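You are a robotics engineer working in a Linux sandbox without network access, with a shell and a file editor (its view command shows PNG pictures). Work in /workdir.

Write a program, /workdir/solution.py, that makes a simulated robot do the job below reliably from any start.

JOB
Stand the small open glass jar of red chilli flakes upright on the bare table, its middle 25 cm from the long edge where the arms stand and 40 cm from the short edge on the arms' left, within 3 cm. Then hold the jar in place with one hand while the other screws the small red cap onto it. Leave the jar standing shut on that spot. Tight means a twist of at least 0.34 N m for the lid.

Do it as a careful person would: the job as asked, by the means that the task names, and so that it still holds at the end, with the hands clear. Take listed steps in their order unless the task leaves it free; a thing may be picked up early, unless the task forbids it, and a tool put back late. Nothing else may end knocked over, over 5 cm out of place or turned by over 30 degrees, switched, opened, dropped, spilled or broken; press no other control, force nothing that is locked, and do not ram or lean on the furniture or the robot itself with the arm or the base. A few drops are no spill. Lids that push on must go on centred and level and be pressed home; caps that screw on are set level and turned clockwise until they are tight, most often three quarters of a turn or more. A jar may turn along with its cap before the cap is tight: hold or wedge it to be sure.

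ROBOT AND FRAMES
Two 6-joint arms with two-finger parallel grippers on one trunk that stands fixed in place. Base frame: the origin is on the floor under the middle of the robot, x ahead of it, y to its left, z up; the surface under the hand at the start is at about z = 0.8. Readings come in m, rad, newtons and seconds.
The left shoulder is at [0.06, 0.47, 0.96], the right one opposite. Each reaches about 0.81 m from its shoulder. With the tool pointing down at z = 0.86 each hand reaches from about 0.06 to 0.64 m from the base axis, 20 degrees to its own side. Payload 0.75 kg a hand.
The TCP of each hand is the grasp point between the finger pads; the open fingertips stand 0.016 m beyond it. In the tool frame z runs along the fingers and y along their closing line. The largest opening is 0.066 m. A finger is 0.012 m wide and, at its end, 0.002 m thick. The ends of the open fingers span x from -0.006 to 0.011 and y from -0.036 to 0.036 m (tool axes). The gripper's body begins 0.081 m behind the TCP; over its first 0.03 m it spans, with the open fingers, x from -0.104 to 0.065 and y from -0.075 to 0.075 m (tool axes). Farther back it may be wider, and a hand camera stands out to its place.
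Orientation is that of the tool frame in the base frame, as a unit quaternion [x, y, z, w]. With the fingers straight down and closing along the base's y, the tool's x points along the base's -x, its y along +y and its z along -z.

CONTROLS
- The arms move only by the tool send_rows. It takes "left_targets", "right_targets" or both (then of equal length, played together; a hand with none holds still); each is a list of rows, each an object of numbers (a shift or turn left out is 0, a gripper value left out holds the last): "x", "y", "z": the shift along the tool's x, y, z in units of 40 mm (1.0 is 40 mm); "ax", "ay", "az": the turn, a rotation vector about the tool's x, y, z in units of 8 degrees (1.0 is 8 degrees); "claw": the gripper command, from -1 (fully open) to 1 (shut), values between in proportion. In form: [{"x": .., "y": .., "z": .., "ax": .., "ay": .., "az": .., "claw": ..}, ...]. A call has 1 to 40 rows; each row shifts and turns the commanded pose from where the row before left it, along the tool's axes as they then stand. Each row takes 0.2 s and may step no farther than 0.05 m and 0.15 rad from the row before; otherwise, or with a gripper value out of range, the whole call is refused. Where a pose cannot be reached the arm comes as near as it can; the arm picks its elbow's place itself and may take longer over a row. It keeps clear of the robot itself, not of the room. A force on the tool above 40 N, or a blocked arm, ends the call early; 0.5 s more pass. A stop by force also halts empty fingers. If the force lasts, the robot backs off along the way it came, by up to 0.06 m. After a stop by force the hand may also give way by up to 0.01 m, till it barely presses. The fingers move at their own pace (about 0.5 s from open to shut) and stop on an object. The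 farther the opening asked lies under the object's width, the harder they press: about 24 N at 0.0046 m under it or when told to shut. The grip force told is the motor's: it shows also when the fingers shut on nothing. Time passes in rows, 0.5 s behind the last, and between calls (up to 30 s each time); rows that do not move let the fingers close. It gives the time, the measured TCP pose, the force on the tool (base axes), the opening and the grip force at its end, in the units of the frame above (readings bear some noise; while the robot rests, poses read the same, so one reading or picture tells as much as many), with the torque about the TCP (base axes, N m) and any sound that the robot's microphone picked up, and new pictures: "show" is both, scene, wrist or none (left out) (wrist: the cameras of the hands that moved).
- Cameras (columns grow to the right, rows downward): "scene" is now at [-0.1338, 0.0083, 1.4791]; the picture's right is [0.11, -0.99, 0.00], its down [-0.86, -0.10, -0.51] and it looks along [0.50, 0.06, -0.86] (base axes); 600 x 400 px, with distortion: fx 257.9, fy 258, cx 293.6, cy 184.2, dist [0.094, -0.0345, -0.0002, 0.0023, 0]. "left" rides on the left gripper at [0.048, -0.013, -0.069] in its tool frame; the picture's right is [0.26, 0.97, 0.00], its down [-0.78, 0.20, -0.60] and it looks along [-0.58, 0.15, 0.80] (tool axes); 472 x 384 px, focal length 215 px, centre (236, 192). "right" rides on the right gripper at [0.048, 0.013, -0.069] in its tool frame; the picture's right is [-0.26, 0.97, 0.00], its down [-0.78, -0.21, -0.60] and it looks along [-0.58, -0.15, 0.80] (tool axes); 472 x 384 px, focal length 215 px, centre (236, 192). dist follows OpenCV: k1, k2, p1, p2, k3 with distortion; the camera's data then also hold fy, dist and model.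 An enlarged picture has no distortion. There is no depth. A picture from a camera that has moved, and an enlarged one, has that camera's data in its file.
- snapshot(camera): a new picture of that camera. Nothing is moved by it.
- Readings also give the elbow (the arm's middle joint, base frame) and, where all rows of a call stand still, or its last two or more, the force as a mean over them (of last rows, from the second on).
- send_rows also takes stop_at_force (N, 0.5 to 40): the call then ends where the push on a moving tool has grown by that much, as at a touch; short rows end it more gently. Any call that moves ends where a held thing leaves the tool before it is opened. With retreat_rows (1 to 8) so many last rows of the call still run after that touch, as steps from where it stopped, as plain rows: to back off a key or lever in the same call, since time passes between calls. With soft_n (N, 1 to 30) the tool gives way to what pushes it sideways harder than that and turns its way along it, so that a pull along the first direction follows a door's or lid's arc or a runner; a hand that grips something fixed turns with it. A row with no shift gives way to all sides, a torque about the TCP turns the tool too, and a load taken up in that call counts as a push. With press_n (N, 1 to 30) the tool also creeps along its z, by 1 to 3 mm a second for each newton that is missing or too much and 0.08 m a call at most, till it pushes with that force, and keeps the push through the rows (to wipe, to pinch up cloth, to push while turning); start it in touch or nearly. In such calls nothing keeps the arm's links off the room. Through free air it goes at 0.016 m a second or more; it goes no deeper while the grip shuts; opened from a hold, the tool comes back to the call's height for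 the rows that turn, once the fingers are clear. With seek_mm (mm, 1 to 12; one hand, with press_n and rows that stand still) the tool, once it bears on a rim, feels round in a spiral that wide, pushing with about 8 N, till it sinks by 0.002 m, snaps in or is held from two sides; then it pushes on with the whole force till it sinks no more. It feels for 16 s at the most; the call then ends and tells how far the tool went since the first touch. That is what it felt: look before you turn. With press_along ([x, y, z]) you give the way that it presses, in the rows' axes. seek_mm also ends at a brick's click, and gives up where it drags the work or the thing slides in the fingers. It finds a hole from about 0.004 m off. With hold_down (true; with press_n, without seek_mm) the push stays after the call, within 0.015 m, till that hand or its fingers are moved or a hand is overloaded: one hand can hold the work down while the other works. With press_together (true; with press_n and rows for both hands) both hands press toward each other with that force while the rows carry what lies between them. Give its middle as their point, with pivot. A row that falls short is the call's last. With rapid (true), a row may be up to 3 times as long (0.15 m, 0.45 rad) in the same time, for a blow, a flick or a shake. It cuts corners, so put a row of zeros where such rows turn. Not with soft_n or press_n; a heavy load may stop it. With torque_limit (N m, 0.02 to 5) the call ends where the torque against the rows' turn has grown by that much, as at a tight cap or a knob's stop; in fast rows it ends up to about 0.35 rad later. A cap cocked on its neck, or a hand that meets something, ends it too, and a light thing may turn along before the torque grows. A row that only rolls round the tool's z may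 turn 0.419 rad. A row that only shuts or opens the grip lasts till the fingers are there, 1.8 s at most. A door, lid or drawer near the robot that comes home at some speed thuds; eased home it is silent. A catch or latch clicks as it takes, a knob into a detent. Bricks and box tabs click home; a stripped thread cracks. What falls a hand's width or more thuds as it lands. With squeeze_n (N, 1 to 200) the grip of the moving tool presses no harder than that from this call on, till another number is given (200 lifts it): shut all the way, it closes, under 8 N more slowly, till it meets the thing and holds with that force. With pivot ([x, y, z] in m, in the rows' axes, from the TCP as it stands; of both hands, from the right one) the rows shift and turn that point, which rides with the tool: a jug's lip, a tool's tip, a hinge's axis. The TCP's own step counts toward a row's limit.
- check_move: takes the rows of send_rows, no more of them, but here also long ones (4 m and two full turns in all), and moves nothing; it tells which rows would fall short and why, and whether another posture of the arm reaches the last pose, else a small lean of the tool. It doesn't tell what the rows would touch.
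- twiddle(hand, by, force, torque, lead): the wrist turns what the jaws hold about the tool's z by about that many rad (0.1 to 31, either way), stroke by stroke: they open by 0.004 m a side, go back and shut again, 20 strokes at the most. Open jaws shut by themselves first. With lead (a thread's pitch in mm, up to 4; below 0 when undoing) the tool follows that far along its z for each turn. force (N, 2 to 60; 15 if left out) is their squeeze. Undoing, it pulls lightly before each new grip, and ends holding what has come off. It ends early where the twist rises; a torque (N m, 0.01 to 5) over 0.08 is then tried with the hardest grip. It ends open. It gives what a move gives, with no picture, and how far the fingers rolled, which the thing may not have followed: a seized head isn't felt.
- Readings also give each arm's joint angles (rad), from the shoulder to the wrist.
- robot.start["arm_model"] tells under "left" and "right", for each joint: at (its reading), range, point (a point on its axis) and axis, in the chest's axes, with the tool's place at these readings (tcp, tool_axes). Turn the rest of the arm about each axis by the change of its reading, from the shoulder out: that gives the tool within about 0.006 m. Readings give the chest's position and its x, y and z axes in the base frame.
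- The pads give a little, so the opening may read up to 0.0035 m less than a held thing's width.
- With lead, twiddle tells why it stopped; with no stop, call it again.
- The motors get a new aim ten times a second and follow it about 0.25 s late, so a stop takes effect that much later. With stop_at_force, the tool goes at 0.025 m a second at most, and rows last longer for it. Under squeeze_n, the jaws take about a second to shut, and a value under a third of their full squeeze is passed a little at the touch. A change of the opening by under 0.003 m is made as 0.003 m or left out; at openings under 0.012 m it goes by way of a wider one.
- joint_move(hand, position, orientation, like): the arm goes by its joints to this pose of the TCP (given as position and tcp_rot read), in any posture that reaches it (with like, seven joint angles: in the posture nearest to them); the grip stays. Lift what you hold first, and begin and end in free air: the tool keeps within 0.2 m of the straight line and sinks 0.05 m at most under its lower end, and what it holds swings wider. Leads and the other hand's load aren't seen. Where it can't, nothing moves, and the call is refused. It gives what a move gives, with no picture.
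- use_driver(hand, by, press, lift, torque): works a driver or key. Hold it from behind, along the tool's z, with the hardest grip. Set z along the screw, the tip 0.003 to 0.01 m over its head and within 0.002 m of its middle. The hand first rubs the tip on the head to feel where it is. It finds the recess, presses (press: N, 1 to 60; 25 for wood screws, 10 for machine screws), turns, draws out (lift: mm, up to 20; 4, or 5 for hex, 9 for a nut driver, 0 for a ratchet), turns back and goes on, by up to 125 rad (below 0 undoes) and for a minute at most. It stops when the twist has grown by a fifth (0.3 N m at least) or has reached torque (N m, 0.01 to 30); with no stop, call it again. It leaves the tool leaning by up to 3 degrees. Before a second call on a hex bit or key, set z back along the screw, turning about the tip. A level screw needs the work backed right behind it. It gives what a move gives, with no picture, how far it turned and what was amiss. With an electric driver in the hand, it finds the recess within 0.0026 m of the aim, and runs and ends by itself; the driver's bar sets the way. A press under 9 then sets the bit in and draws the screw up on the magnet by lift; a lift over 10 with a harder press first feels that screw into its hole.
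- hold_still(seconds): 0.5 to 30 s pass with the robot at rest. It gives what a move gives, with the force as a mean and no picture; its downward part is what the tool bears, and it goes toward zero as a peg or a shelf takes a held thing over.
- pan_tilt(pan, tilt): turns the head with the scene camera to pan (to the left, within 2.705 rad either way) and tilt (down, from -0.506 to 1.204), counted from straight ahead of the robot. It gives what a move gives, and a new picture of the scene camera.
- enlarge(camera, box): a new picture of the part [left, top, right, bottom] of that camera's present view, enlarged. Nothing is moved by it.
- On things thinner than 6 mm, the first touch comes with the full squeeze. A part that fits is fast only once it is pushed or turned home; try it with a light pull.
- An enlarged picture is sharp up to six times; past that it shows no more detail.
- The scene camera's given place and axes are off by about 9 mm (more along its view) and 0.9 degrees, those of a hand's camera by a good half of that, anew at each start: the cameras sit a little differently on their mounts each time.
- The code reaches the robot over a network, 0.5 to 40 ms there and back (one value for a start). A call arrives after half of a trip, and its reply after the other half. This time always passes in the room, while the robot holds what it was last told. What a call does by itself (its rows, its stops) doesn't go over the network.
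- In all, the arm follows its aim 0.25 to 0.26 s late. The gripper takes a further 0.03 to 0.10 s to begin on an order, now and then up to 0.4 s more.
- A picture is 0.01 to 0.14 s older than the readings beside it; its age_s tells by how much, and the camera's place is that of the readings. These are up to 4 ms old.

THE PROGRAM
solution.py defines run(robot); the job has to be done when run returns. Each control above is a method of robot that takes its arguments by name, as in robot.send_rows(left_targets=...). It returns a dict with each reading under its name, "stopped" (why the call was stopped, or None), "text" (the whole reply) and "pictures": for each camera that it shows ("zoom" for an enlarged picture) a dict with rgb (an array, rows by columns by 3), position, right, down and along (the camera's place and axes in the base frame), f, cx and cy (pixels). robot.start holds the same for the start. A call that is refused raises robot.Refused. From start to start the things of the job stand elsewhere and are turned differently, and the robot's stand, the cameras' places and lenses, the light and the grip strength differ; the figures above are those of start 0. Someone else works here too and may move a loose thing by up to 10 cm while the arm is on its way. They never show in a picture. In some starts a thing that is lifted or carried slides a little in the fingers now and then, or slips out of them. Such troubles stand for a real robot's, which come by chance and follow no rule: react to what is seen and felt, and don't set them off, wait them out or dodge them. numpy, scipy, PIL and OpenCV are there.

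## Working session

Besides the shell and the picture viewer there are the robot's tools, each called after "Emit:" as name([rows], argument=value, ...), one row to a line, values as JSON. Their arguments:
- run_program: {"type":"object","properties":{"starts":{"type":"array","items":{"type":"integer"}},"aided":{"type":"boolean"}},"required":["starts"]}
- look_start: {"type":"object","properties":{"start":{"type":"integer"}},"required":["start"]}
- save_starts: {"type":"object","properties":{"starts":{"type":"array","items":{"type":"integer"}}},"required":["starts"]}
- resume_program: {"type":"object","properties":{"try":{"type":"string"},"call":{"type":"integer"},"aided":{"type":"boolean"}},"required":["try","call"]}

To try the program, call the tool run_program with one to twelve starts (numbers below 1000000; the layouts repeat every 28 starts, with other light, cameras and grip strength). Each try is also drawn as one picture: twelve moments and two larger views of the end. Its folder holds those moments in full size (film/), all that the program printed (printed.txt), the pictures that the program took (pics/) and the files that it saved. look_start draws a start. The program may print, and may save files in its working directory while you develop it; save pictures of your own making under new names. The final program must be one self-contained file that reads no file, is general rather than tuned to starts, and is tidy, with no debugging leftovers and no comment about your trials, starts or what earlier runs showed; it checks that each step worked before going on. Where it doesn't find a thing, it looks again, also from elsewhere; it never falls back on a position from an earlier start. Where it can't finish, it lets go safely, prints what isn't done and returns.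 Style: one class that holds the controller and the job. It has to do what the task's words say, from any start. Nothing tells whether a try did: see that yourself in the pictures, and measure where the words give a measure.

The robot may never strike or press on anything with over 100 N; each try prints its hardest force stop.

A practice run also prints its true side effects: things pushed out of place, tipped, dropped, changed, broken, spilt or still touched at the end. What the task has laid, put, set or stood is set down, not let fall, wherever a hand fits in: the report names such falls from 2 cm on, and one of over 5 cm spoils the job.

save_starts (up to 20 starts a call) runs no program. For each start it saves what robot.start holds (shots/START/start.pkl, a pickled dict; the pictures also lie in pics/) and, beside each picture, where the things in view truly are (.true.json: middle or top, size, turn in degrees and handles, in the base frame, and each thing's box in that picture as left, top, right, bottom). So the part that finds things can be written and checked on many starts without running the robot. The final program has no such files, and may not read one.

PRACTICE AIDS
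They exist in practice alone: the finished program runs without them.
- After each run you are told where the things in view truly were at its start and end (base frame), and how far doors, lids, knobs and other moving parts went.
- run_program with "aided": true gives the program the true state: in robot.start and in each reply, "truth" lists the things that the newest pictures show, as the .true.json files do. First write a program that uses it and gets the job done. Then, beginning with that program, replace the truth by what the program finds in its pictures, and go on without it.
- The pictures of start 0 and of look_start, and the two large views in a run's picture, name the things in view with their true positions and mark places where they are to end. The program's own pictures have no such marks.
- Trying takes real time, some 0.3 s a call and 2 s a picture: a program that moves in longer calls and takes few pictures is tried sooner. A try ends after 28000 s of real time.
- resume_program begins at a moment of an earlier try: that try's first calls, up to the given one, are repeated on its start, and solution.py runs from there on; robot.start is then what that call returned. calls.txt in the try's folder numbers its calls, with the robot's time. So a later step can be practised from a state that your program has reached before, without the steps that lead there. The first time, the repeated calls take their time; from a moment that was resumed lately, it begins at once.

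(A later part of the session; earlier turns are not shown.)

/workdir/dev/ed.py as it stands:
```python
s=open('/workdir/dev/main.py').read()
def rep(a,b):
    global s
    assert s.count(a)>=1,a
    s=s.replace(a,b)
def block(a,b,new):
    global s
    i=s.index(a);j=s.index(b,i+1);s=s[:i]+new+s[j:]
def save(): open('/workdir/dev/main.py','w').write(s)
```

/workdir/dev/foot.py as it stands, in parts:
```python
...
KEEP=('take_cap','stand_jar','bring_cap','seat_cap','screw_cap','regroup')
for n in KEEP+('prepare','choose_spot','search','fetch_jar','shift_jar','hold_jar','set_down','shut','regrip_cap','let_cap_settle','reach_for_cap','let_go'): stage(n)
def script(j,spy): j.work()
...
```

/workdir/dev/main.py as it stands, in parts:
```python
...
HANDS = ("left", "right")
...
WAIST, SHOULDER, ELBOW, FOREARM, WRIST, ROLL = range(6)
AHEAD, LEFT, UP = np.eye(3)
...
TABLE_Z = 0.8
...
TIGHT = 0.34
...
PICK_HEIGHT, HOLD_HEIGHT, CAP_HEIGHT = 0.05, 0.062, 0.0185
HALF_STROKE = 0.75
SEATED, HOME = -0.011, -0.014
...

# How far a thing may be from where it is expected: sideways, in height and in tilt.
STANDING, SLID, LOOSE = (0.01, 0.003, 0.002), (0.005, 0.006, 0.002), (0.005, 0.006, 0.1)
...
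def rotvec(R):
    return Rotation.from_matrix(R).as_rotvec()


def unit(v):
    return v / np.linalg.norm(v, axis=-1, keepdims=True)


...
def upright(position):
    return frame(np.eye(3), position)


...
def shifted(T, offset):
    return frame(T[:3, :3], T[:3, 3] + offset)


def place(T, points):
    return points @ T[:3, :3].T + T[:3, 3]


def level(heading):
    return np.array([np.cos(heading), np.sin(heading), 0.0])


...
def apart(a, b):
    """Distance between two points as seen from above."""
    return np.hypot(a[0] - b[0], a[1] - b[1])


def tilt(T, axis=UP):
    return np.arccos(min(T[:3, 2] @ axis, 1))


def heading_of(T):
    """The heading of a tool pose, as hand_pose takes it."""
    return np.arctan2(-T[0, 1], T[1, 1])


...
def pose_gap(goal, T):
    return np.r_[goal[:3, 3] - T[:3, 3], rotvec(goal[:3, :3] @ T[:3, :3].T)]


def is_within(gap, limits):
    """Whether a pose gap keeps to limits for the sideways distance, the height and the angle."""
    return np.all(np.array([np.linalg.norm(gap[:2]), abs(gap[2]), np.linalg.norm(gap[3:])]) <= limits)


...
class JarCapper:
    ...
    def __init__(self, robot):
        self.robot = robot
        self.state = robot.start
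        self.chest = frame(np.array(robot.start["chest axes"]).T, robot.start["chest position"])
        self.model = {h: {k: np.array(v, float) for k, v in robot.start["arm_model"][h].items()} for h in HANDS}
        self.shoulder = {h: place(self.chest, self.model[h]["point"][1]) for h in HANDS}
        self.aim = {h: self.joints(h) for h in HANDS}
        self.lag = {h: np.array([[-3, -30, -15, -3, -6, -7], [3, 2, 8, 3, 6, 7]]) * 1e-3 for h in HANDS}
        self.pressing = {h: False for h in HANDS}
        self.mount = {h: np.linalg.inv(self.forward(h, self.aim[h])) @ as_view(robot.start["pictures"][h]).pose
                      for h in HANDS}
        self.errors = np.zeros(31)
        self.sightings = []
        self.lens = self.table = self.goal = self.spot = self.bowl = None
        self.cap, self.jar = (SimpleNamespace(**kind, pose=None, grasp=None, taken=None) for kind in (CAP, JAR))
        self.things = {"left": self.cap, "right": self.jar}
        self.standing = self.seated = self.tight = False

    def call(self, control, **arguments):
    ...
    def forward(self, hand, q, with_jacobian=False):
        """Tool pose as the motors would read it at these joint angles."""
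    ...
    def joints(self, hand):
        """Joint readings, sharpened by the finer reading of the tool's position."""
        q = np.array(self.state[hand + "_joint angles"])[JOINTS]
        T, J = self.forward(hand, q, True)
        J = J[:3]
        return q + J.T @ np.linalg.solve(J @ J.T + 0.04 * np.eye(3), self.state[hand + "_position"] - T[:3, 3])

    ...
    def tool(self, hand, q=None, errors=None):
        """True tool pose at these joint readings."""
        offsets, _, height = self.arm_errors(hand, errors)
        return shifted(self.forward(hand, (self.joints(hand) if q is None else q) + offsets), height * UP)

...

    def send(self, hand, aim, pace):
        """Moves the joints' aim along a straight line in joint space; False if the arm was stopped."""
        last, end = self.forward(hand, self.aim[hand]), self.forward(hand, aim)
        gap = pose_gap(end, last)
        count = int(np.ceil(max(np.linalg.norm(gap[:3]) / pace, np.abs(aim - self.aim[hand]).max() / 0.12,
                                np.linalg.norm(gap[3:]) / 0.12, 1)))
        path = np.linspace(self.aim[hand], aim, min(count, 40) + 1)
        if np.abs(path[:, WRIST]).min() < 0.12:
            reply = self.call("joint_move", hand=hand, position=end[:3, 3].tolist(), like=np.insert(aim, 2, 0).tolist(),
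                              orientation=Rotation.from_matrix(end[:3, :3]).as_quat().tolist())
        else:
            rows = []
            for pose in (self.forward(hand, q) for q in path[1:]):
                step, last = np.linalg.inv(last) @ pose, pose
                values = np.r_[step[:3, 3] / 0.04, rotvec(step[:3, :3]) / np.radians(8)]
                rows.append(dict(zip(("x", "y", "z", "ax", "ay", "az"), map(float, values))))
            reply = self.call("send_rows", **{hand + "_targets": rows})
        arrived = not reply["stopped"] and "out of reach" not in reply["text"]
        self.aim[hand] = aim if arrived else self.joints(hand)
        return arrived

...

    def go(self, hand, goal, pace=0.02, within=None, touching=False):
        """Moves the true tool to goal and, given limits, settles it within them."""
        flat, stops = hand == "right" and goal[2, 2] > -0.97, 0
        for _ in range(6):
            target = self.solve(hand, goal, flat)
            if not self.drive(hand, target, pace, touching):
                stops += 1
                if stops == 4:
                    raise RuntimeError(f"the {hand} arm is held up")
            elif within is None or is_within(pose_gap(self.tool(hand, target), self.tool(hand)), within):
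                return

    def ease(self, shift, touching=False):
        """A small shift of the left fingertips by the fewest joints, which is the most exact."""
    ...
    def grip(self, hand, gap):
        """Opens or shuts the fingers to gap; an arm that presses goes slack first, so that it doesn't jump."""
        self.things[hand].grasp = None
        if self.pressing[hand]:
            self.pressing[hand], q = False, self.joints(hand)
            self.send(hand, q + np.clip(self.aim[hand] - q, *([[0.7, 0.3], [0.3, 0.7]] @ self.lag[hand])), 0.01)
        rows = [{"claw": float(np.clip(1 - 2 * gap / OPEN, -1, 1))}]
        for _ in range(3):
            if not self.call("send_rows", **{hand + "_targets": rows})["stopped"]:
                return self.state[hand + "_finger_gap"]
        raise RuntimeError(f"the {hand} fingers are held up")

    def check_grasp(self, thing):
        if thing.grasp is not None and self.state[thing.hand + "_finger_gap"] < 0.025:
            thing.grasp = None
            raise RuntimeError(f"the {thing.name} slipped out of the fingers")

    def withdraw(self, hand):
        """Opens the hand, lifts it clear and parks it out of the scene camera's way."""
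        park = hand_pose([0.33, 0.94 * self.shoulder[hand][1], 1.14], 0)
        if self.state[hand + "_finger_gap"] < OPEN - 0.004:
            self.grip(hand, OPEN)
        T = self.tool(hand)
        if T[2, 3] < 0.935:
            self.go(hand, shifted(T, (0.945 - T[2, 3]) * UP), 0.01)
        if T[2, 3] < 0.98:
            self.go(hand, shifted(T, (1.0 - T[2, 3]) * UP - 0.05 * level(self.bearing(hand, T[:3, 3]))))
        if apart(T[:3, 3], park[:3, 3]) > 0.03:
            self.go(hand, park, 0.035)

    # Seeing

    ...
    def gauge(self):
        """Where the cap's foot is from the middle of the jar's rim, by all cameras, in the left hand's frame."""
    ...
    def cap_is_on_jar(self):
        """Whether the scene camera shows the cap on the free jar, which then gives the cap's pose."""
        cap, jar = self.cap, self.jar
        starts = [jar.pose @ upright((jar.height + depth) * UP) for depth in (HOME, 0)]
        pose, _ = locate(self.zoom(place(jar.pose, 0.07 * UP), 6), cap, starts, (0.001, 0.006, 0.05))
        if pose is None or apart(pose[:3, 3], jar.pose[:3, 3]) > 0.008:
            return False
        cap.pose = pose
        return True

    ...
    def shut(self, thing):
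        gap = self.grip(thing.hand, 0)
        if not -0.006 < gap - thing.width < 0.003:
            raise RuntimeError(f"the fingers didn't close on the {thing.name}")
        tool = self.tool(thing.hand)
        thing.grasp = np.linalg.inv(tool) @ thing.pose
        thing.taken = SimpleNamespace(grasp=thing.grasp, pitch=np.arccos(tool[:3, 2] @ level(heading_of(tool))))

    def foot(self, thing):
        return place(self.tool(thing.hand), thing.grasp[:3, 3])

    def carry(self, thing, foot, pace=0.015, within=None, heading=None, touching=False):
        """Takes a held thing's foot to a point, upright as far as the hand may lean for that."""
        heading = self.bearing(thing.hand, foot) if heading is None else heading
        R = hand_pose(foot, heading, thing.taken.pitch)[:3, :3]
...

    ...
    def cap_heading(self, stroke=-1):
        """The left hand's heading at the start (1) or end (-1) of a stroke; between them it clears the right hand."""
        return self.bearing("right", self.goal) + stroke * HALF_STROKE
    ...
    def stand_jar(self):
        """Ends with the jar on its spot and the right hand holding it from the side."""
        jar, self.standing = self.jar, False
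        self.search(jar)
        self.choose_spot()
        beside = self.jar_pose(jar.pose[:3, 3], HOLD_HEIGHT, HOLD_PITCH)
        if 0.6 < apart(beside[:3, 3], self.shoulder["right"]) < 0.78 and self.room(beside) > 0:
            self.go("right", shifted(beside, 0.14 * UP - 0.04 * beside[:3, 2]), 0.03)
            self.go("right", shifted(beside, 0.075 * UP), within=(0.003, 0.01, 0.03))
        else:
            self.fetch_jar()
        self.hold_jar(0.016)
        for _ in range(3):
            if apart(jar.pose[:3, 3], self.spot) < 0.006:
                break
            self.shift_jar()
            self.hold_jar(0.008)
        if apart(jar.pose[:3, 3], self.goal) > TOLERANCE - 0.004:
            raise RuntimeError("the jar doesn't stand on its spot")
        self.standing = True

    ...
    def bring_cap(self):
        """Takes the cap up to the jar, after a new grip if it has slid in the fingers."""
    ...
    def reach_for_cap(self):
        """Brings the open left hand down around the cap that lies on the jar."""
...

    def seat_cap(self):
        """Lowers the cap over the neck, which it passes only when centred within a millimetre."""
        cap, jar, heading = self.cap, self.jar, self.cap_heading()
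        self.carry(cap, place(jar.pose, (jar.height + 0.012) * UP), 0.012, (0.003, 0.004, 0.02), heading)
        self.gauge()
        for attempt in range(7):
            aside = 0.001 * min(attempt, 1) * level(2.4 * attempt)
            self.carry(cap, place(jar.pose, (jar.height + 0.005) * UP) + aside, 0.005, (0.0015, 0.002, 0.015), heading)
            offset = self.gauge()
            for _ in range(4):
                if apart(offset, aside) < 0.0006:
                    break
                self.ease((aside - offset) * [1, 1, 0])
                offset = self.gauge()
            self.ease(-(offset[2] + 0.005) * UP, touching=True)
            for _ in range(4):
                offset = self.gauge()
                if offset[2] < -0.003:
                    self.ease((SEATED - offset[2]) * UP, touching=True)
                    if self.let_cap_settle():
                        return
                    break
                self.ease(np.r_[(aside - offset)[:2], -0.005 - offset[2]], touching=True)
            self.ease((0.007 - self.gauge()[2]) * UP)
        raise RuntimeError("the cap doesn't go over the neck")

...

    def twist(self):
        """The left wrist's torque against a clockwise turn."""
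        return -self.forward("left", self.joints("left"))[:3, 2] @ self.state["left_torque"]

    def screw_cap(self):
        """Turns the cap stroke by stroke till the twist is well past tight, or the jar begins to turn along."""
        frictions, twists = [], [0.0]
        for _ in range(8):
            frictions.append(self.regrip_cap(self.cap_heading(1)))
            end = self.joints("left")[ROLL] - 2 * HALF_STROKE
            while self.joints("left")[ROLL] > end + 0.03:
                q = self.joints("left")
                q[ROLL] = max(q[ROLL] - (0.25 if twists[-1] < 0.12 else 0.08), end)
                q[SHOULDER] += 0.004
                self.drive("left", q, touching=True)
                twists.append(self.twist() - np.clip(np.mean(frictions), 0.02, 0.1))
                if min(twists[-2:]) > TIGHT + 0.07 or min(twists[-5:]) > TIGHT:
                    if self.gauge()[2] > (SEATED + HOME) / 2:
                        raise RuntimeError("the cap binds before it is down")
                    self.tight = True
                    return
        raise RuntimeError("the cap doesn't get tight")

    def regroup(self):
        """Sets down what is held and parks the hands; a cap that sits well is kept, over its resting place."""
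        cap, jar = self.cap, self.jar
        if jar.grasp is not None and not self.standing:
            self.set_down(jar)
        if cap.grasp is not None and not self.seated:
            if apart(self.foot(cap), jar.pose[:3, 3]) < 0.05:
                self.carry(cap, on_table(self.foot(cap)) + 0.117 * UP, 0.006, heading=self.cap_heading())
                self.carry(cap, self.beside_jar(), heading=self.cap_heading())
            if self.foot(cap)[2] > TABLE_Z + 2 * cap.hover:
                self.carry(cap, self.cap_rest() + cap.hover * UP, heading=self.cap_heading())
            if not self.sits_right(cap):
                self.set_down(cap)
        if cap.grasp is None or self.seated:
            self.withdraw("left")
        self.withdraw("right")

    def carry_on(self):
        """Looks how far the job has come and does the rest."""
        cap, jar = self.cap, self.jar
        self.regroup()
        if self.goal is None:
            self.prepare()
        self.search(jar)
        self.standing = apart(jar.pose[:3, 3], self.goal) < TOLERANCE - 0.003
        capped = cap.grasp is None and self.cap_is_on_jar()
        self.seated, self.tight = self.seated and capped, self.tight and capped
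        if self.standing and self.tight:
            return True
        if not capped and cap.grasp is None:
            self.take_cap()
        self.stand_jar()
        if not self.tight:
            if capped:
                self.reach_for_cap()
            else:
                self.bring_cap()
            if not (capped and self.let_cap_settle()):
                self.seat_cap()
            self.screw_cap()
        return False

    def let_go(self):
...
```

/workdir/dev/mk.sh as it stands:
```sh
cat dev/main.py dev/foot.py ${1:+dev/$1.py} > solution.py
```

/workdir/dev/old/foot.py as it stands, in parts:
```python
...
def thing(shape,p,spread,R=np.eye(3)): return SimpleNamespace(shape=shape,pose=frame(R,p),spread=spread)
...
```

```bash
cd /workdir; cp dev/main.py dev/old/main_d.py; cat > dev/t.py <<'E'
exec(open('/workdir/dev/ed.py').read())
rep('''# How far a thing may be from where''','''# How far each joint typically sags under its aim and is held back by friction, and how far the sag may go.
SAG, FRICTION, MOST_SAG = 1e-3 * np.array([[0, -18, -6, 0, 0, 0], [2.5, 20, 9, 2, 4.5, 6], [12, 30, 30, 15, 20, 20]])

# How far a thing may be from where''')
rep('''        self.lag = {h: np.array([[-3, -30, -15, -3, -6, -7], [3, 2, 8, 3, 6, 7]]) * 1e-3 for h in HANDS}
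''','''        self.sag, self.friction = ({h: typical for h in HANDS} for typical in (SAG, FRICTION))
''')
block('    def send(self','    def go(self','''    def send(self, hand, aim, pace=None):
        """Moves the joints' aim along a line in joint space, or outright without a pace; False if it was stopped."""
        last, end = self.forward(hand, self.aim[hand]), self.forward(hand, aim)
        if pace is None or aim[WRIST] * self.aim[hand][WRIST] < 0 or min(abs(aim[WRIST]), abs(self.aim[hand][WRIST])) < 0.12:
            reply = self.call("joint_move", hand=hand, position=end[:3, 3].tolist(), like=np.insert(aim, 2, 0).tolist(),
                              orientation=Rotation.from_matrix(end[:3, :3]).as_quat().tolist())
        else:
            gap, rows = pose_gap(end, last), []
            count = np.ceil(max(np.linalg.norm(gap[:3]) / pace, np.linalg.norm(gap[3:]) / 0.12,
                                np.abs(aim - self.aim[hand]).max() / 0.12, 1))
            for q in np.linspace(self.aim[hand], aim, min(int(count), 40) + 1)[1:]:
                pose = self.forward(hand, q)
                step, last = np.linalg.inv(last) @ pose, pose
                values = np.r_[step[:3, 3] / 0.04, rotvec(step[:3, :3]) / np.radians(8)]
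                rows.append(dict(zip(("x", "y", "z", "ax", "ay", "az"), map(float, values))))
            reply = self.call("send_rows", **{hand + "_targets": rows})
        arrived = not reply["stopped"] and "out of reach" not in reply["text"]
        self.aim[hand] = aim if arrived else self.joints(hand)
        return arrived

    def drive(self, hand, target, pace=0.02, touching=False):
        """Takes the joints to target, aiming past it by the sag and friction that are learnt in free air."""
        start, sag, friction = self.joints(hand), self.sag[hand], self.friction[hand]
        side = np.sign(target - start) * (np.abs(target - start) > [0.001, 0.003, 0.003, 0.002, 0.002, 0.004])
        target = np.where(side, target, start)
        aim = target + sag + side * friction
        if touching and self.pressing[hand]:
            aim = np.where(side, aim, self.aim[hand])
        arrived, self.pressing[hand] = self.send(hand, aim, pace), touching
        self.check_grasp(self.things[hand])
        if arrived and not touching:
            miss = np.clip(target - self.joints(hand), -0.015, 0.015)
            self.sag[hand] = np.clip(sag + 0.5 * miss, SAG - MOST_SAG, SAG + MOST_SAG)
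            self.friction[hand] = np.clip(friction + 0.15 * side * miss, 0.7 * FRICTION, 1.4 * FRICTION)
        return arrived

''')
rep('''        if pace is None or aim[WRIST] * self.aim[hand][WRIST] < 0 or min(abs(aim[WRIST]), abs(self.aim[hand][WRIST])) < 0.12:
''','''        wrist_straightens = np.abs(np.linspace(self.aim[hand][WRIST], aim[WRIST])).min() < 0.12
        if pace is None or wrist_straightens:
''')
rep('''            self.pressing[hand], q = False, self.joints(hand)
            self.send(hand, q + np.clip(self.aim[hand] - q, *([[0.7, 0.3], [0.3, 0.7]] @ self.lag[hand])), 0.01)
''','''            self.pressing[hand] = False
            self.send(hand, self.joints(hand) + self.sag[hand], 0.01)
''')
rep('''            self.go(hand, park, 0.035)
''','''            self.go(hand, park, 0.035)
            self.send(hand, self.aim[hand])
''')
rep('''for depth in (HOME, 0)]''','''for depth in (HOME, SEATED, 0)]''')
rep('''starts, (0.001, 0.006, 0.05))''','''starts, (0.003, 0.006, 0.05))''')
rep('''            if apart(jar.pose[:3, 3], self.spot) < 0.006:''','''            if apart(jar.pose[:3, 3], self.spot) < 0.008:''')
rep('''        thing.taken = SimpleNamespace(grasp=thing.grasp, pitch=np.arccos(tool[:3, 2] @ level(heading_of(tool))))
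''','''        thing.taken = SimpleNamespace(grasp=thing.grasp, gap=gap,
                                      pitch=np.arccos(tool[:3, 2] @ level(heading_of(tool))))
''')
block('    def seat_cap(self','    def twist(self','''    def ground_jar(self):
        """Presses the held jar back on the table where the cap has drawn it up."""
        for _ in range(3):
            rise = self.foot(self.jar)[2] - TABLE_Z
            if rise > 0.003:
                self.go("right", shifted(self.tool("right"), -(rise + 0.002) * UP), 0.005, touching=True)

    def seat_cap(self):
        """Lowers the cap over the neck, which it passes only when centred within a millimetre."""
        cap, jar, heading = self.cap, self.jar, self.cap_heading()
        for _ in range(5):
            self.carry(cap, place(jar.pose, (jar.height + 0.012) * UP), 0.012, (0.003, 0.004, 0.02), heading)
            self.ground_jar()
            self.gauge()
            self.carry(cap, place(jar.pose, (jar.height + 0.005) * UP), 0.005, (0.0015, 0.002, 0.015), heading)
            offset = self.gauge()
            for _ in range(3):
                if np.hypot(*offset[:2]) > 0.0006:
                    self.ease(-offset * [1, 1, 0])
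                    offset = self.gauge()
            if self.feel_for_neck(offset) and self.let_cap_settle():
                return
            self.lift_cap_off()
        raise RuntimeError("the cap doesn't go over the neck")

    def feel_for_neck(self, offset):
        """Presses the cap on the rim and pushes it to the middle, harder while it sticks; True once it is down."""
        push, extra = np.zeros(2), 0.001
        for _ in range(10):
            self.ease(np.r_[push, -0.004 - offset[2]], touching=True)
            before, offset = offset, self.gauge()
            if offset[2] < -0.0025 or np.hypot(*offset[:2]) > 0.004:
                break
            extra = extra + 0.0015 if push.any() and apart(offset, before) < 0.0003 else 0.001
            push = -offset[:2] - extra * unit(offset[:2])
        self.pressing["left"] = False
        for _ in range(3):
            if SEATED + 0.001 < offset[2] < -0.0025:
                self.ease((SEATED - 0.002 - offset[2]) * UP, touching=True)
                offset = self.gauge()
        return offset[2] < -0.0025

    def let_cap_settle(self):
        """Opens the fingers a little; True if the cap lies true on the thread, else it is gripped again."""
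        cap, jar = self.cap, self.jar
        self.grip("left", cap.width + 0.009)
        self.seated, cap.pose = True, upright(place(jar.pose, (jar.height + SEATED) * UP))
        offset = self.gauge()
        if offset[2] < SEATED + 0.002 and np.hypot(*offset[:2]) < 0.002 and tilt(cap.pose, jar.pose[:3, 2]) < 0.08:
            return True
        self.regrip_cap(self.cap_heading())
        return False

    def lift_cap_off(self):
        """Raises the gripped cap clear of the neck; where its thread has caught, it is turned back a stroke."""
        height = self.gauge()[2]
        for _ in range(10):
            if height > 0.002:
                self.seated = False
                return
            self.ease(0.006 * UP, touching=True)
            before, height = height, self.gauge()[2]
            if height < min(before + 0.001, -0.005):
                self.regrip_cap(self.cap_heading())
                self.roll(self.cap_heading(1), touching=True)
        raise RuntimeError("the cap doesn't come off the neck")

    def roll(self, heading, touching=False):
        q = self.joints("left")
        q[ROLL] += heading - heading_of(self.tool("left"))
        self.drive("left", q, touching=touching)

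    def regrip_cap(self, heading):
        """Rolls the opened hand to heading and grips the cap on the jar squarely; gives the wrist's friction."""
        cap = self.cap
        if cap.grasp is not None:
            self.grip("left", cap.width + 0.009)
        self.roll(heading)
        friction = -self.twist()
        self.ground_jar()
        for _ in range(4):
            self.gauge()
            gap = place(cap.pose, CAP_HEIGHT * UP) - self.tool("left")[:3, 3]
            if is_within(gap, (0.0015, 0.003, 0)):
                break
            self.ease(gap)
        self.shut(cap)
        return friction

''')
block('    def screw_cap(self','    def regroup(self','''    def screw_cap(self):
        """Turns the cap stroke by stroke till the twist is past tight by more than the noise of its readings."""
        frictions, twists = [], [0.0]
        for _ in range(8):
            frictions.append(self.regrip_cap(self.cap_heading(1)))
            end = self.joints("left")[ROLL] - 2 * HALF_STROKE
            while self.joints("left")[ROLL] > end + 0.03:
                q = self.joints("left")
                q[ROLL] = max(q[ROLL] - (0.25 if max(twists[-3:]) < 0.12 else 0.08), end)
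                q[SHOULDER] += 0.006
                self.drive("left", q, touching=True)
                twists.append(self.twist() - np.clip(np.mean(frictions), 0.04, 0.1))
                if any(np.mean(twists[-n:]) > TIGHT + 0.1 / n for n in range(1, 6)):
                    self.tight = self.gauge()[2] < (SEATED + HOME) / 2
                    if self.tight:
                        return
                    self.lift_cap_off()
                    raise RuntimeError("the cap binds before it is down")
                if self.state["right_finger_gap"] < self.jar.taken.gap - 0.0018:
                    raise RuntimeError("the jar is working out of the fingers")
        raise RuntimeError("the cap doesn't get tight")

''')
rep('''            if not (capped and self.let_cap_settle()):
                self.seat_cap()
''','''            if not (capped and self.let_cap_settle()):
                self.lift_cap_off()
                self.seat_cap()
''')
rep('''            if capped:
                self.reach_for_cap()
            else:
                self.bring_cap()
            if not (capped and self.let_cap_settle()):
                self.lift_cap_off()
                self.seat_cap()
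''','''            if capped:
                self.reach_for_cap()
                if not self.let_cap_settle():
                    self.lift_cap_off()
            else:
                self.bring_cap()
            if not self.seated:
                self.seat_cap()
''')
save()
E
python3 dev/t.py; sed -i "s/'let_cap_settle','reach_for_cap'/'let_cap_settle','feel_for_neck','lift_cap_off','reach_for_cap'/" dev/foot.py; sh dev/mk.sh; python3 -c "import ast;ast.parse(open('solution.py').read())"; awk 'length>120' dev/main.py
```

```text
(no output)
```

Emit:
run_program(starts=[38,54,29,32,33,36,37,39,40,41,42,43], aided=true)

```text
start 38: the program ran to its end; ended at 311 s after 256 calls; force stops 1, the hardest at 42 N; side effects: none; picture: runs/027_start38/film.png
truly, at the start (base frame, m): spice jar middle [0.44, -0.236, 0.858], turned -90.0 degrees; lid middle [0.4, 0.07, 0.809], turned -90.0 degrees; cereal bowl middle [0.44, -0.236, 0.834], turned -90.0 degrees
truly, at the end (base frame, m): spice jar middle [0.495, 0.14, 0.85], turned -59.0 degrees; plank table top [0.82, -0.39, 0.8], turned -90.0 degrees; cereal bowl middle [0.44, -0.236, 0.834], turned -90.0 degrees; kitchen scale tare button middle [0.574, 0.34, 0.819], slid to -0.0 (shut 0.0, open 0.002); lid middle [0.495, 0.14, 0.895], turned 0.0 degrees
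truly, parts that move: kitchen scale tare button slides from 0 (shut) to 2 (open) mm: -0 at the start, -0 to -0 on the way, -0 at the end
Setback: the jar has slid in the fingers. Setback: the jar has slid in the fingers. The jar stands shut on its spot.

start 54: the program ran to its end; ended at 257 s after 206 calls; force stops 0; side effects: none; picture: runs/027_start54/film.png
truly, at the start (base frame, m): spice jar middle [0.44, -0.291, 0.858], turned -90.0 degrees; lid middle [0.4, 0.07, 0.809], turned -90.0 degrees; cereal bowl middle [0.44, -0.291, 0.834], turned -90.0 degrees
truly, at the end (base frame, m): spice jar middle [0.498, 0.137, 0.85], turned -60.0 degrees; plank table top [0.82, -0.39, 0.8], turned -90.0 degrees; cereal bowl middle [0.44, -0.291, 0.834], turned -90.0 degrees; kitchen scale tare button middle [0.574, 0.34, 0.819], slid to -0.0 (shut 0.0, open 0.002); lid middle [0.498, 0.137, 0.895], turned -7.0 degrees
truly, parts that move: kitchen scale tare button slides from 0 (shut) to 2 (open) mm: -0 at the start, -0 to -0 on the way, -0 at the end
The jar stands shut on its spot.

start 29: the program ran to its end; ended at 249 s after 205 calls; force stops 0; side effects: none; picture: runs/027_start29/film.png
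truly, at the start (base frame, m): spice jar middle [0.39, -0.162, 0.858], turned -90.0 degrees; cereal bowl middle [0.39, -0.162, 0.834], turned -90.0 degrees; lid middle [0.35, 0.07, 0.809], turned -90.0 degrees; onion piece middle [0.64, -0.282, 0.82], turned 49.0 degrees; onion piece middle [0.646, -0.308, 0.822], turned -90.0 degrees; onion piece middle [0.658, -0.259, 0.82], turned 47.0 degrees; onion piece middle [0.659, -0.277, 0.82], turned -90.0 degrees; onion piece middle [0.681, -0.256, 0.82], turned -149.0 degrees; onion piece middle [0.663, -0.381, 0.822], turned -90.0 degrees; onion piece middle [0.703, -0.301, 0.833], turned -84.0 degrees; onion piece middle [0.706, -0.249, 0.821], turned -90.0 degrees; onion piece middle [0.715, -0.267, 0.83], turned -86.0 degrees; onion piece middle [0.69, -0.361, 0.832], turned -91.0 degrees; onion piece middle [0.709, -0.326, 0.836], turned -92.0 degrees; onion piece middle [0.71, -0.344, 0.836], turned -92.0 degrees
truly, at the end (base frame, m): spice jar middle [0.463, 0.131, 0.85], turned -85.0 degrees; plank table top [0.77, -0.39, 0.8], turned -90.0 degrees; kitchen scale tare button middle [0.524, 0.34, 0.819], slid to -0.0 (shut 0.0, open 0.002); lid middle [0.463, 0.131, 0.895], turned 0.0 degrees; cereal bowl middle [0.39, -0.162, 0.834], turned -90.0 degrees; kitchen scale middle [0.61, 0.395, 0.809], turned -90.0 degrees
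truly, parts that move: kitchen scale tare button slides from 0 (shut) to 2 (open) mm: -0 at the start, -0 to -0 on the way, -0 at the end
The jar stands shut on its spot.

start 32: the program ran to its end; ended at 302 s after 242 calls; force stops 0; side effects: none; picture: runs/027_start32/film.png
truly, at the start (base frame, m): spice jar middle [0.44, -0.261, 0.858], turned -90.0 degrees; lid middle [0.4, 0.07, 0.809], turned -90.0 degrees; cereal bowl middle [0.44, -0.261, 0.834], turned -90.0 degrees; onion piece middle [0.679, -0.286, 0.82], turned -145.0 degrees; onion piece middle [0.696, -0.308, 0.822], turned -90.0 degrees; onion piece middle [0.69, -0.282, 0.82], turned 49.0 degrees; onion piece middle [0.715, -0.338, 0.83], turned -87.0 degrees; onion piece middle [0.71, -0.342, 0.822], turned -90.0 degrees; onion piece middle [0.713, -0.381, 0.822], turned -90.0 degrees; onion piece middle [0.72, -0.326, 0.829], turned -89.0 degrees; onion piece middle [0.709, -0.277, 0.82], turned -90.0 degrees; onion piece middle [0.708, -0.259, 0.82], turned 47.0 degrees; onion piece middle [0.74, -0.361, 0.832], turned -91.0 degrees; onion piece middle [0.753, -0.301, 0.833], turned -84.0 degrees; onion piece middle [0.731, -0.256, 0.82], turned -149.0 degrees; onion piece middle [0.759, -0.326, 0.836], turned -92.0 degrees
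truly, at the end (base frame, m): spice jar middle [0.508, 0.146, 0.85], turned -67.0 degrees; plank table top [0.82, -0.39, 0.8], turned -90.0 degrees; cereal bowl middle [0.44, -0.261, 0.834], turned -90.0 degrees; kitchen scale tare button middle [0.574, 0.34, 0.819], slid to -0.0 (shut 0.0, open 0.002); lid middle [0.508, 0.146, 0.895], turned 8.0 degrees
truly, parts that move: kitchen scale tare button slides from 0 (shut) to 2 (open) mm: -0 at the start, -0 to -0 on the way, -0 at the end
Setback: the jar has slid in the fingers. Setback: the jar has slid in the fingers. The jar stands shut on its spot.

start 33: the program ran to its end; ended at 275 s after 226 calls; force stops 0; side effects: none; picture: runs/027_start33/film.png
truly, at the start (base frame, m): spice jar middle [0.39, -0.174, 0.858], turned -90.0 degrees; plank table top [0.77, -0.39, 0.8], turned -90.0 degrees; lid middle [0.35, 0.07, 0.809], turned -90.0 degrees; cereal bowl middle [0.39, -0.174, 0.834], turned -90.0 degrees
truly, at the end (base frame, m): spice jar middle [0.467, 0.126, 0.85], turned -80.0 degrees; plank table top [0.77, -0.39, 0.8], turned -90.0 degrees; kitchen scale tare button middle [0.524, 0.34, 0.819], slid to -0.0 (shut 0.0, open 0.002); lid middle [0.467, 0.126, 0.895], turned 13.0 degrees; cereal bowl middle [0.39, -0.174, 0.834], turned -90.0 degrees; kitchen scale middle [0.61, 0.395, 0.809], turned -90.0 degrees
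truly, parts that move: kitchen scale tare button slides from 0 (shut) to 2 (open) mm: -0 at the start, -0 to -0 on the way, -0 at the end
Setback: the jar has slid in the fingers. The jar stands shut on its spot.

start 36: the program ran to its end; ended at 246 s after 199 calls; force stops 0; side effects: none; picture: runs/027_start36/film.png
truly, at the start (base frame, m): spice jar middle [0.42, -0.16, 0.858], turned -90.0 degrees; cereal bowl middle [0.42, -0.16, 0.834], turned -90.0 degrees; lid middle [0.35, 0.02, 0.809], turned -90.0 degrees; onion piece middle [0.64, -0.332, 0.82], turned 49.0 degrees; onion piece middle [0.658, -0.309, 0.82], turned 47.0 degrees; onion piece middle [0.659, -0.327, 0.82], turned -90.0 degrees; onion piece middle [0.646, -0.358, 0.822], turned -90.0 degrees; onion piece middle [0.681, -0.306, 0.82], turned -149.0 degrees; onion piece middle [0.686, -0.29, 0.82], turned -33.0 degrees; onion piece middle [0.706, -0.299, 0.821], turned -90.0 degrees; kitchen scale tare button middle [0.524, 0.29, 0.819], slid to -0.0 (shut 0.0, open 0.002); onion piece middle [0.715, -0.317, 0.83], turned -86.0 degrees; onion piece middle [0.663, -0.431, 0.822], turned -90.0 degrees; onion piece middle [0.709, -0.376, 0.836], turned -92.0 degrees; onion piece middle [0.732, -0.307, 0.828], turned -90.0 degrees; onion piece middle [0.732, -0.303, 0.821], turned -90.0 degrees
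truly, at the end (base frame, m): spice jar middle [0.461, 0.093, 0.85], turned -82.0 degrees; plank table top [0.77, -0.44, 0.8], turned -90.0 degrees; kitchen scale tare button middle [0.524, 0.29, 0.819], slid to -0.0 (shut 0.0, open 0.002); cereal bowl middle [0.42, -0.16, 0.834], turned -90.0 degrees; kitchen scale middle [0.61, 0.345, 0.809], turned -90.0 degrees; lid middle [0.461, 0.093, 0.895], turned 12.0 degrees
truly, parts that move: kitchen scale tare button slides from 0 (shut) to 2 (open) mm: -0 at the start, -0 to -0 on the way, -0 at the end
The jar stands shut on its spot.

start 37: the program ran to its end; ended at 235 s after 191 calls; force stops 0; side effects: none; picture: runs/027_start37/film.png
truly, at the start (base frame, m): spice jar middle [0.39, -0.268, 0.858], turned -90.0 degrees; plank table top [0.77, -0.44, 0.8], turned -90.0 degrees; cereal bowl middle [0.39, -0.268, 0.834], turned -90.0 degrees; lid middle [0.35, 0.02, 0.809], turned -90.0 degrees; onion piece middle [0.629, -0.336, 0.82], turned -145.0 degrees; onion piece middle [0.646, -0.358, 0.822], turned -90.0 degrees; onion piece middle [0.64, -0.332, 0.82], turned 49.0 degrees; onion piece middle [0.653, -0.351, 0.822], turned -90.0 degrees; onion piece middle [0.646, -0.314, 0.819], turned -131.0 degrees; onion piece middle [0.665, -0.388, 0.83], turned -87.0 degrees; onion piece middle [0.66, -0.392, 0.822], turned -90.0 degrees; onion piece middle [0.663, -0.431, 0.822], turned -90.0 degrees; onion piece middle [0.67, -0.376, 0.829], turned -89.0 degrees; onion piece middle [0.663, -0.344, 0.822], turned -90.0 degrees; onion piece middle [0.659, -0.327, 0.82], turned -90.0 degrees; onion piece middle [0.658, -0.309, 0.82], turned 47.0 degrees
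truly, at the end (base frame, m): spice jar middle [0.459, 0.092, 0.85], turned -66.0 degrees; plank table top [0.77, -0.44, 0.8], turned -90.0 degrees; cereal bowl middle [0.39, -0.268, 0.834], turned -90.0 degrees; kitchen scale tare button middle [0.524, 0.29, 0.819], slid to -0.0 (shut 0.0, open 0.002); lid middle [0.459, 0.092, 0.895], turned 14.0 degrees
truly, parts that move: kitchen scale tare button slides from 0 (shut) to 2 (open) mm: -0 at the start, -0 to -0 on the way, -0 at the end
The jar stands shut on its spot.

start 39: the program ran to its end; ended at 243 s after 198 calls; force stops 0; side effects: none; picture: runs/027_start39/film.png
truly, at the start (base frame, m): spice jar middle [0.264, -0.11, 0.858], turned -90.0 degrees; plank table top [0.77, -0.39, 0.8], turned -90.0 degrees; lid middle [0.35, 0.07, 0.809], turned -90.0 degrees; cereal bowl middle [0.264, -0.11, 0.834], turned -90.0 degrees
truly, at the end (base frame, m): spice jar middle [0.461, 0.129, 0.85], turned -101.0 degrees; plank table top [0.77, -0.39, 0.8], turned -90.0 degrees; lid middle [0.461, 0.129, 0.895], turned 11.0 degrees; kitchen scale middle [0.61, 0.395, 0.809], turned -90.0 degrees
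truly, parts that move: kitchen scale tare button slides from 0 (shut) to 2 (open) mm: -0 at the start, -0 to -0 on the way, -0 at the end
The jar stands shut on its spot.

start 40: the program ran to its end; ended at 244 s after 202 calls; force stops 0; side effects: none; picture: runs/027_start40/film.png
truly, at the start (base frame, m): spice jar middle [0.39, -0.312, 0.858], turned -90.0 degrees; lid middle [0.35, 0.02, 0.809], turned -90.0 degrees; cereal bowl middle [0.39, -0.312, 0.834], turned -90.0 degrees; onion piece middle [0.63, -0.336, 0.82], turned -145.0 degrees; onion piece middle [0.646, -0.358, 0.822], turned -90.0 degrees; onion piece middle [0.663, -0.431, 0.822], turned -90.0 degrees; onion piece middle [0.648, -0.354, 0.822], turned -90.0 degrees; onion piece middle [0.665, -0.387, 0.83], turned -87.0 degrees; onion piece middle [0.64, -0.331, 0.82], turned 49.0 degrees; onion piece middle [0.653, -0.35, 0.822], turned -90.0 degrees; onion piece middle [0.66, -0.327, 0.82], turned -90.0 degrees; onion piece middle [0.69, -0.411, 0.832], turned -91.0 degrees; onion piece middle [0.658, -0.309, 0.82], turned 47.0 degrees; onion piece middle [0.71, -0.394, 0.836], turned -92.0 degrees; onion piece middle [0.709, -0.376, 0.836], turned -92.0 degrees; onion piece middle [0.681, -0.305, 0.82], turned -149.0 degrees
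truly, at the end (base frame, m): spice jar middle [0.456, 0.093, 0.85], turned -50.0 degrees; plank table top [0.77, -0.44, 0.8], turned -90.0 degrees; cereal bowl middle [0.39, -0.312, 0.834], turned -90.0 degrees; kitchen scale tare button middle [0.524, 0.29, 0.819], slid to -0.0 (shut 0.0, open 0.002)
truly, parts that move: kitchen scale tare button slides from 0 (shut) to 2 (open) mm: -0 at the start, -0 to -0 on the way, -0 at the end
The jar stands shut on its spot.

start 41: the program ran to its end; ended at 363 s after 301 calls; force stops 0; side effects: none; picture: runs/027_start41/film.png
truly, at the start (base frame, m): spice jar middle [0.39, -0.239, 0.858], turned -90.0 degrees; lid middle [0.35, 0.02, 0.809], turned -90.0 degrees; cereal bowl middle [0.39, -0.239, 0.834], turned -90.0 degrees; onion piece middle [0.64, -0.332, 0.82], turned 49.0 degrees; onion piece middle [0.646, -0.358, 0.822], turned -90.0 degrees; onion piece middle [0.658, -0.309, 0.82], turned 47.0 degrees; onion piece middle [0.659, -0.327, 0.82], turned -90.0 degrees; kitchen scale middle [0.61, 0.345, 0.809], turned -90.0 degrees; onion piece middle [0.681, -0.306, 0.82], turned -149.0 degrees
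truly, at the end (base frame, m): spice jar middle [0.458, 0.088, 0.85], turned -80.0 degrees; plank table top [0.77, -0.44, 0.8], turned -90.0 degrees; cereal bowl middle [0.39, -0.239, 0.834], turned -90.0 degrees; kitchen scale tare button middle [0.524, 0.29, 0.819], slid to -0.0 (shut 0.0, open 0.002)
truly, parts that move: kitchen scale tare button slides from 0 (shut) to 2 (open) mm: -0 at the start, -0 to -0 on the way, -0 at the end
Setback: the jar isn't where it was. Setback: the jar isn't where it was. Setback: the jar isn't where it was. Setback: the jar has slid in the fingers. Setback: the jar isn't where it was. The jar stands shut on its spot.

start 42: the program ran to its end; ended at 936 s after 781 calls; force stops 0; side effects: spice chilli tipped; picture: runs/027_start42/film.png
truly, at the start (base frame, m): spice jar middle [0.39, -0.29, 0.858], turned -90.0 degrees; plank table top [0.77, -0.39, 0.8], turned -90.0 degrees; cereal bowl middle [0.39, -0.29, 0.834], turned -90.0 degrees; lid middle [0.35, 0.07, 0.809], turned -90.0 degrees; onion piece middle [0.63, -0.286, 0.82], turned -145.0 degrees; onion piece middle [0.646, -0.308, 0.822], turned -90.0 degrees; onion piece middle [0.64, -0.281, 0.82], turned 49.0 degrees; onion piece middle [0.665, -0.337, 0.83], turned -87.0 degrees; onion piece middle [0.66, -0.342, 0.822], turned -90.0 degrees; onion piece middle [0.663, -0.381, 0.822], turned -90.0 degrees; onion piece middle [0.646, -0.263, 0.819], turned -131.0 degrees; onion piece middle [0.667, -0.378, 0.822], turned -90.0 degrees; onion piece middle [0.671, -0.325, 0.829], turned -89.0 degrees; onion piece middle [0.673, -0.375, 0.822], turned -90.0 degrees; onion piece middle [0.66, -0.277, 0.82], turned -90.0 degrees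; onion piece middle [0.678, -0.373, 0.822], turned -90.0 degrees
truly, at the end (base frame, m): spice jar middle [0.492, 0.155, 0.821], turned -34.0 degrees; plank table top [0.77, -0.39, 0.8], turned -90.0 degrees; cereal bowl middle [0.39, -0.29, 0.834], turned -90.0 degrees; kitchen scale tare button middle [0.524, 0.34, 0.819], slid to -0.0 (shut 0.0, open 0.002); kitchen scale middle [0.61, 0.395, 0.809], turned -90.0 degrees
truly, parts that move: kitchen scale tare button slides from 0 (shut) to 2 (open) mm: -0 at the start, -0 to -0 on the way, -0 at the end
Setback: the jar has slid in the fingers. Setback: the jar has slid in the fingers. Setback: the cap isn't seen over the jar. Setback: the cap is nowhere to be seen. Setback: the cap isn't where it was. Setback: the cap is nowhere to be seen. Setback: the cap is nowhere to be seen. Setback: the cap isn't where it was. Setback: the cap isn't where it was. Setback: the cap is nowhere to be seen. Setback: the cap isn't where it was. Setback: the cap isn't where it was. Setback: the cap isn't where it was. Setback: the cap isn't where it was. Not done: standing the jar on its spot, setting the cap on, screwing it tight, the last check.

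start 43: the program ran to its end; ended at 281 s after 220 calls; force stops 0; side effects: none; picture: runs/027_start43/film.png
truly, at the start (base frame, m): spice jar middle [0.39, -0.061, 0.858], turned -90.0 degrees; plank table top [0.77, -0.39, 0.8], turned -90.0 degrees; lid middle [0.35, 0.07, 0.809], turned -90.0 degrees; cereal bowl middle [0.39, -0.061, 0.834], turned -90.0 degrees
truly, at the end (base frame, m): spice jar middle [0.468, 0.154, 0.85], turned -83.0 degrees; plank table top [0.77, -0.39, 0.8], turned -90.0 degrees; kitchen scale tare button middle [0.524, 0.34, 0.819], slid to -0.0 (shut 0.0, open 0.002); lid middle [0.468, 0.154, 0.895], turned -74.0 degrees; kitchen scale middle [0.61, 0.395, 0.809], turned -90.0 degrees
truly, parts that move: kitchen scale tare button slides from 0 (shut) to 2 (open) mm: -0 at the start, -0 to -0 on the way, -0 at the end
Setback: the jar has slid in the fingers. The jar stands shut on its spot.
```

```bash
cd /workdir; python3 dev/summ.py 027 | cut -c1-600
```

```text
29 t249 off [3. 1.] goalerr [ 1. -5.] lidz 45 bowl 0 gauges 11 settles 1 strokes 4 tw ['0.13', '0.12', '0.10', '0.42', '0.50'] setdowns 2 #67 jar slid 4(z50,t1)
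32 t302 off [-2. 16.] goalerr [5. 7.] lidz 45 bowl 0 gauges 7 settles 1 strokes 4 tw ['0.06', '0.08', '0.10', '0.47', '0.51'] setdowns 4 #79 jar slid 30(z51,t5) #108 jar slid 39(z50,t1) Setback: the jar has slid in the fingers. Setback: the jar has slid in the fingers.
33 t274 off [ 7. -4.] goalerr [4. 5.] lidz 45 bowl 0 gauges 9 settles 1 strokes 4 tw ['0.07', '0.05', '0.37', '0.43', '0.46'] setdowns 3 #62 jar slid 35(z58,t0) Setback: the jar has slid in the fingers.
36 t246 off [ 1. 13.] goalerr [ 3. -2.] lidz 45 bowl 0 gauges 6 settles 1 strokes 4 tw ['0.07', '0.37', '0.37', '0.47', '0.45'] setdowns 2
37 t234 off [-1. 12.] goalerr [ 1. -0.] lidz 45 bowl 0 gauges 7 settles 1 strokes 4 tw ['0.09', '0.29', '0.32', '0.43', '0.49'] setdowns 2
38 t311 off [-15.  10.] goalerr [1. 0.] lidz 45 bowl 0 gauges 6 settles 1 strokes 4 tw ['0.28', '0.24', '0.36', '0.46', '0.56'] setdowns 4 #60 jar slid 31(z59,t0) #84 jar slid 27(z61,t1) Setback: the jar has slid in the fingers. Setback: the jar has slid in the fingers. !#249 joint_move stopped (right hand): the force on the tool passed its limit at 42 N (the r
39 t243 off [ 1. -1.] goalerr [-3. -7.] lidz 45 bowl 0 gauges 8 settles 1 strokes 4 tw ['0.10', '0.11', '0.44', '0.41', '0.44'] setdowns 2
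40 t244 off [-4. 13.] goalerr [ 3. -4.] lidz 45 bowl 0 gauges 10 settles 1 strokes 4 tw ['0.08', '0.07', '0.07', '0.43', '0.46'] setdowns 2
41 t362 off [-2.  8.] goalerr [ 3. -1.] lidz 45 bowl 0 gauges 11 settles 1 strokes 4 tw ['0.08', '0.09', '0.07', '0.43', '0.49'] setdowns 3 #113 jar slid 25(z65,t0) #160 jar slid 4(z75,t0) Setback: the jar isn't where it was. Setback: the jar isn't where it was. Setback: the jar isn't where it was. Setback: the jar has slid in the fingers. Setback: the jar isn't where it was.
42 t936 off [32. 25.] goalerr [-2. -5.] lidz -1 bowl 0 gauges 22 settles 1 strokes 0 tw [] setdowns 4 #47 lid slid 5(z27,t1) #59 jar slid 35(z59,t1) #87 jar slid 24(z70,t1) #242 lid moved 117(t90) Setback: the jar has slid in the fingers. Setback: the jar has slid in the fingers. Setback: the cap isn't seen over the jar. Setback: the cap is nowhere to be seen. Setback: the cap isn't where it was. Setback: the cap is nowhere to be seen. Setback: the cap is nowhere to be seen. Setback: the cap isn't where it was. Setback: the cap isn't where it was. Setback: the cap is nowhere to be seen. Setbac
43 t280 off [ 8. 24.] goalerr [8. 5.] lidz 45 bowl 0 gauges 9 settles 1 strokes 4 tw ['0.09', '0.06', '0.07', '0.42', '0.52'] setdowns 3 #78 jar slid 32(z51,t2) Setback: the jar has slid in the fingers.
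54 t256 off [-12.   7.] goalerr [-3.  1.] lidz 45 bowl 0 gauges 8 settles 1 strokes 4 tw ['0.06', '0.40', '0.39', '0.45', '0.54'] setdowns 2
```

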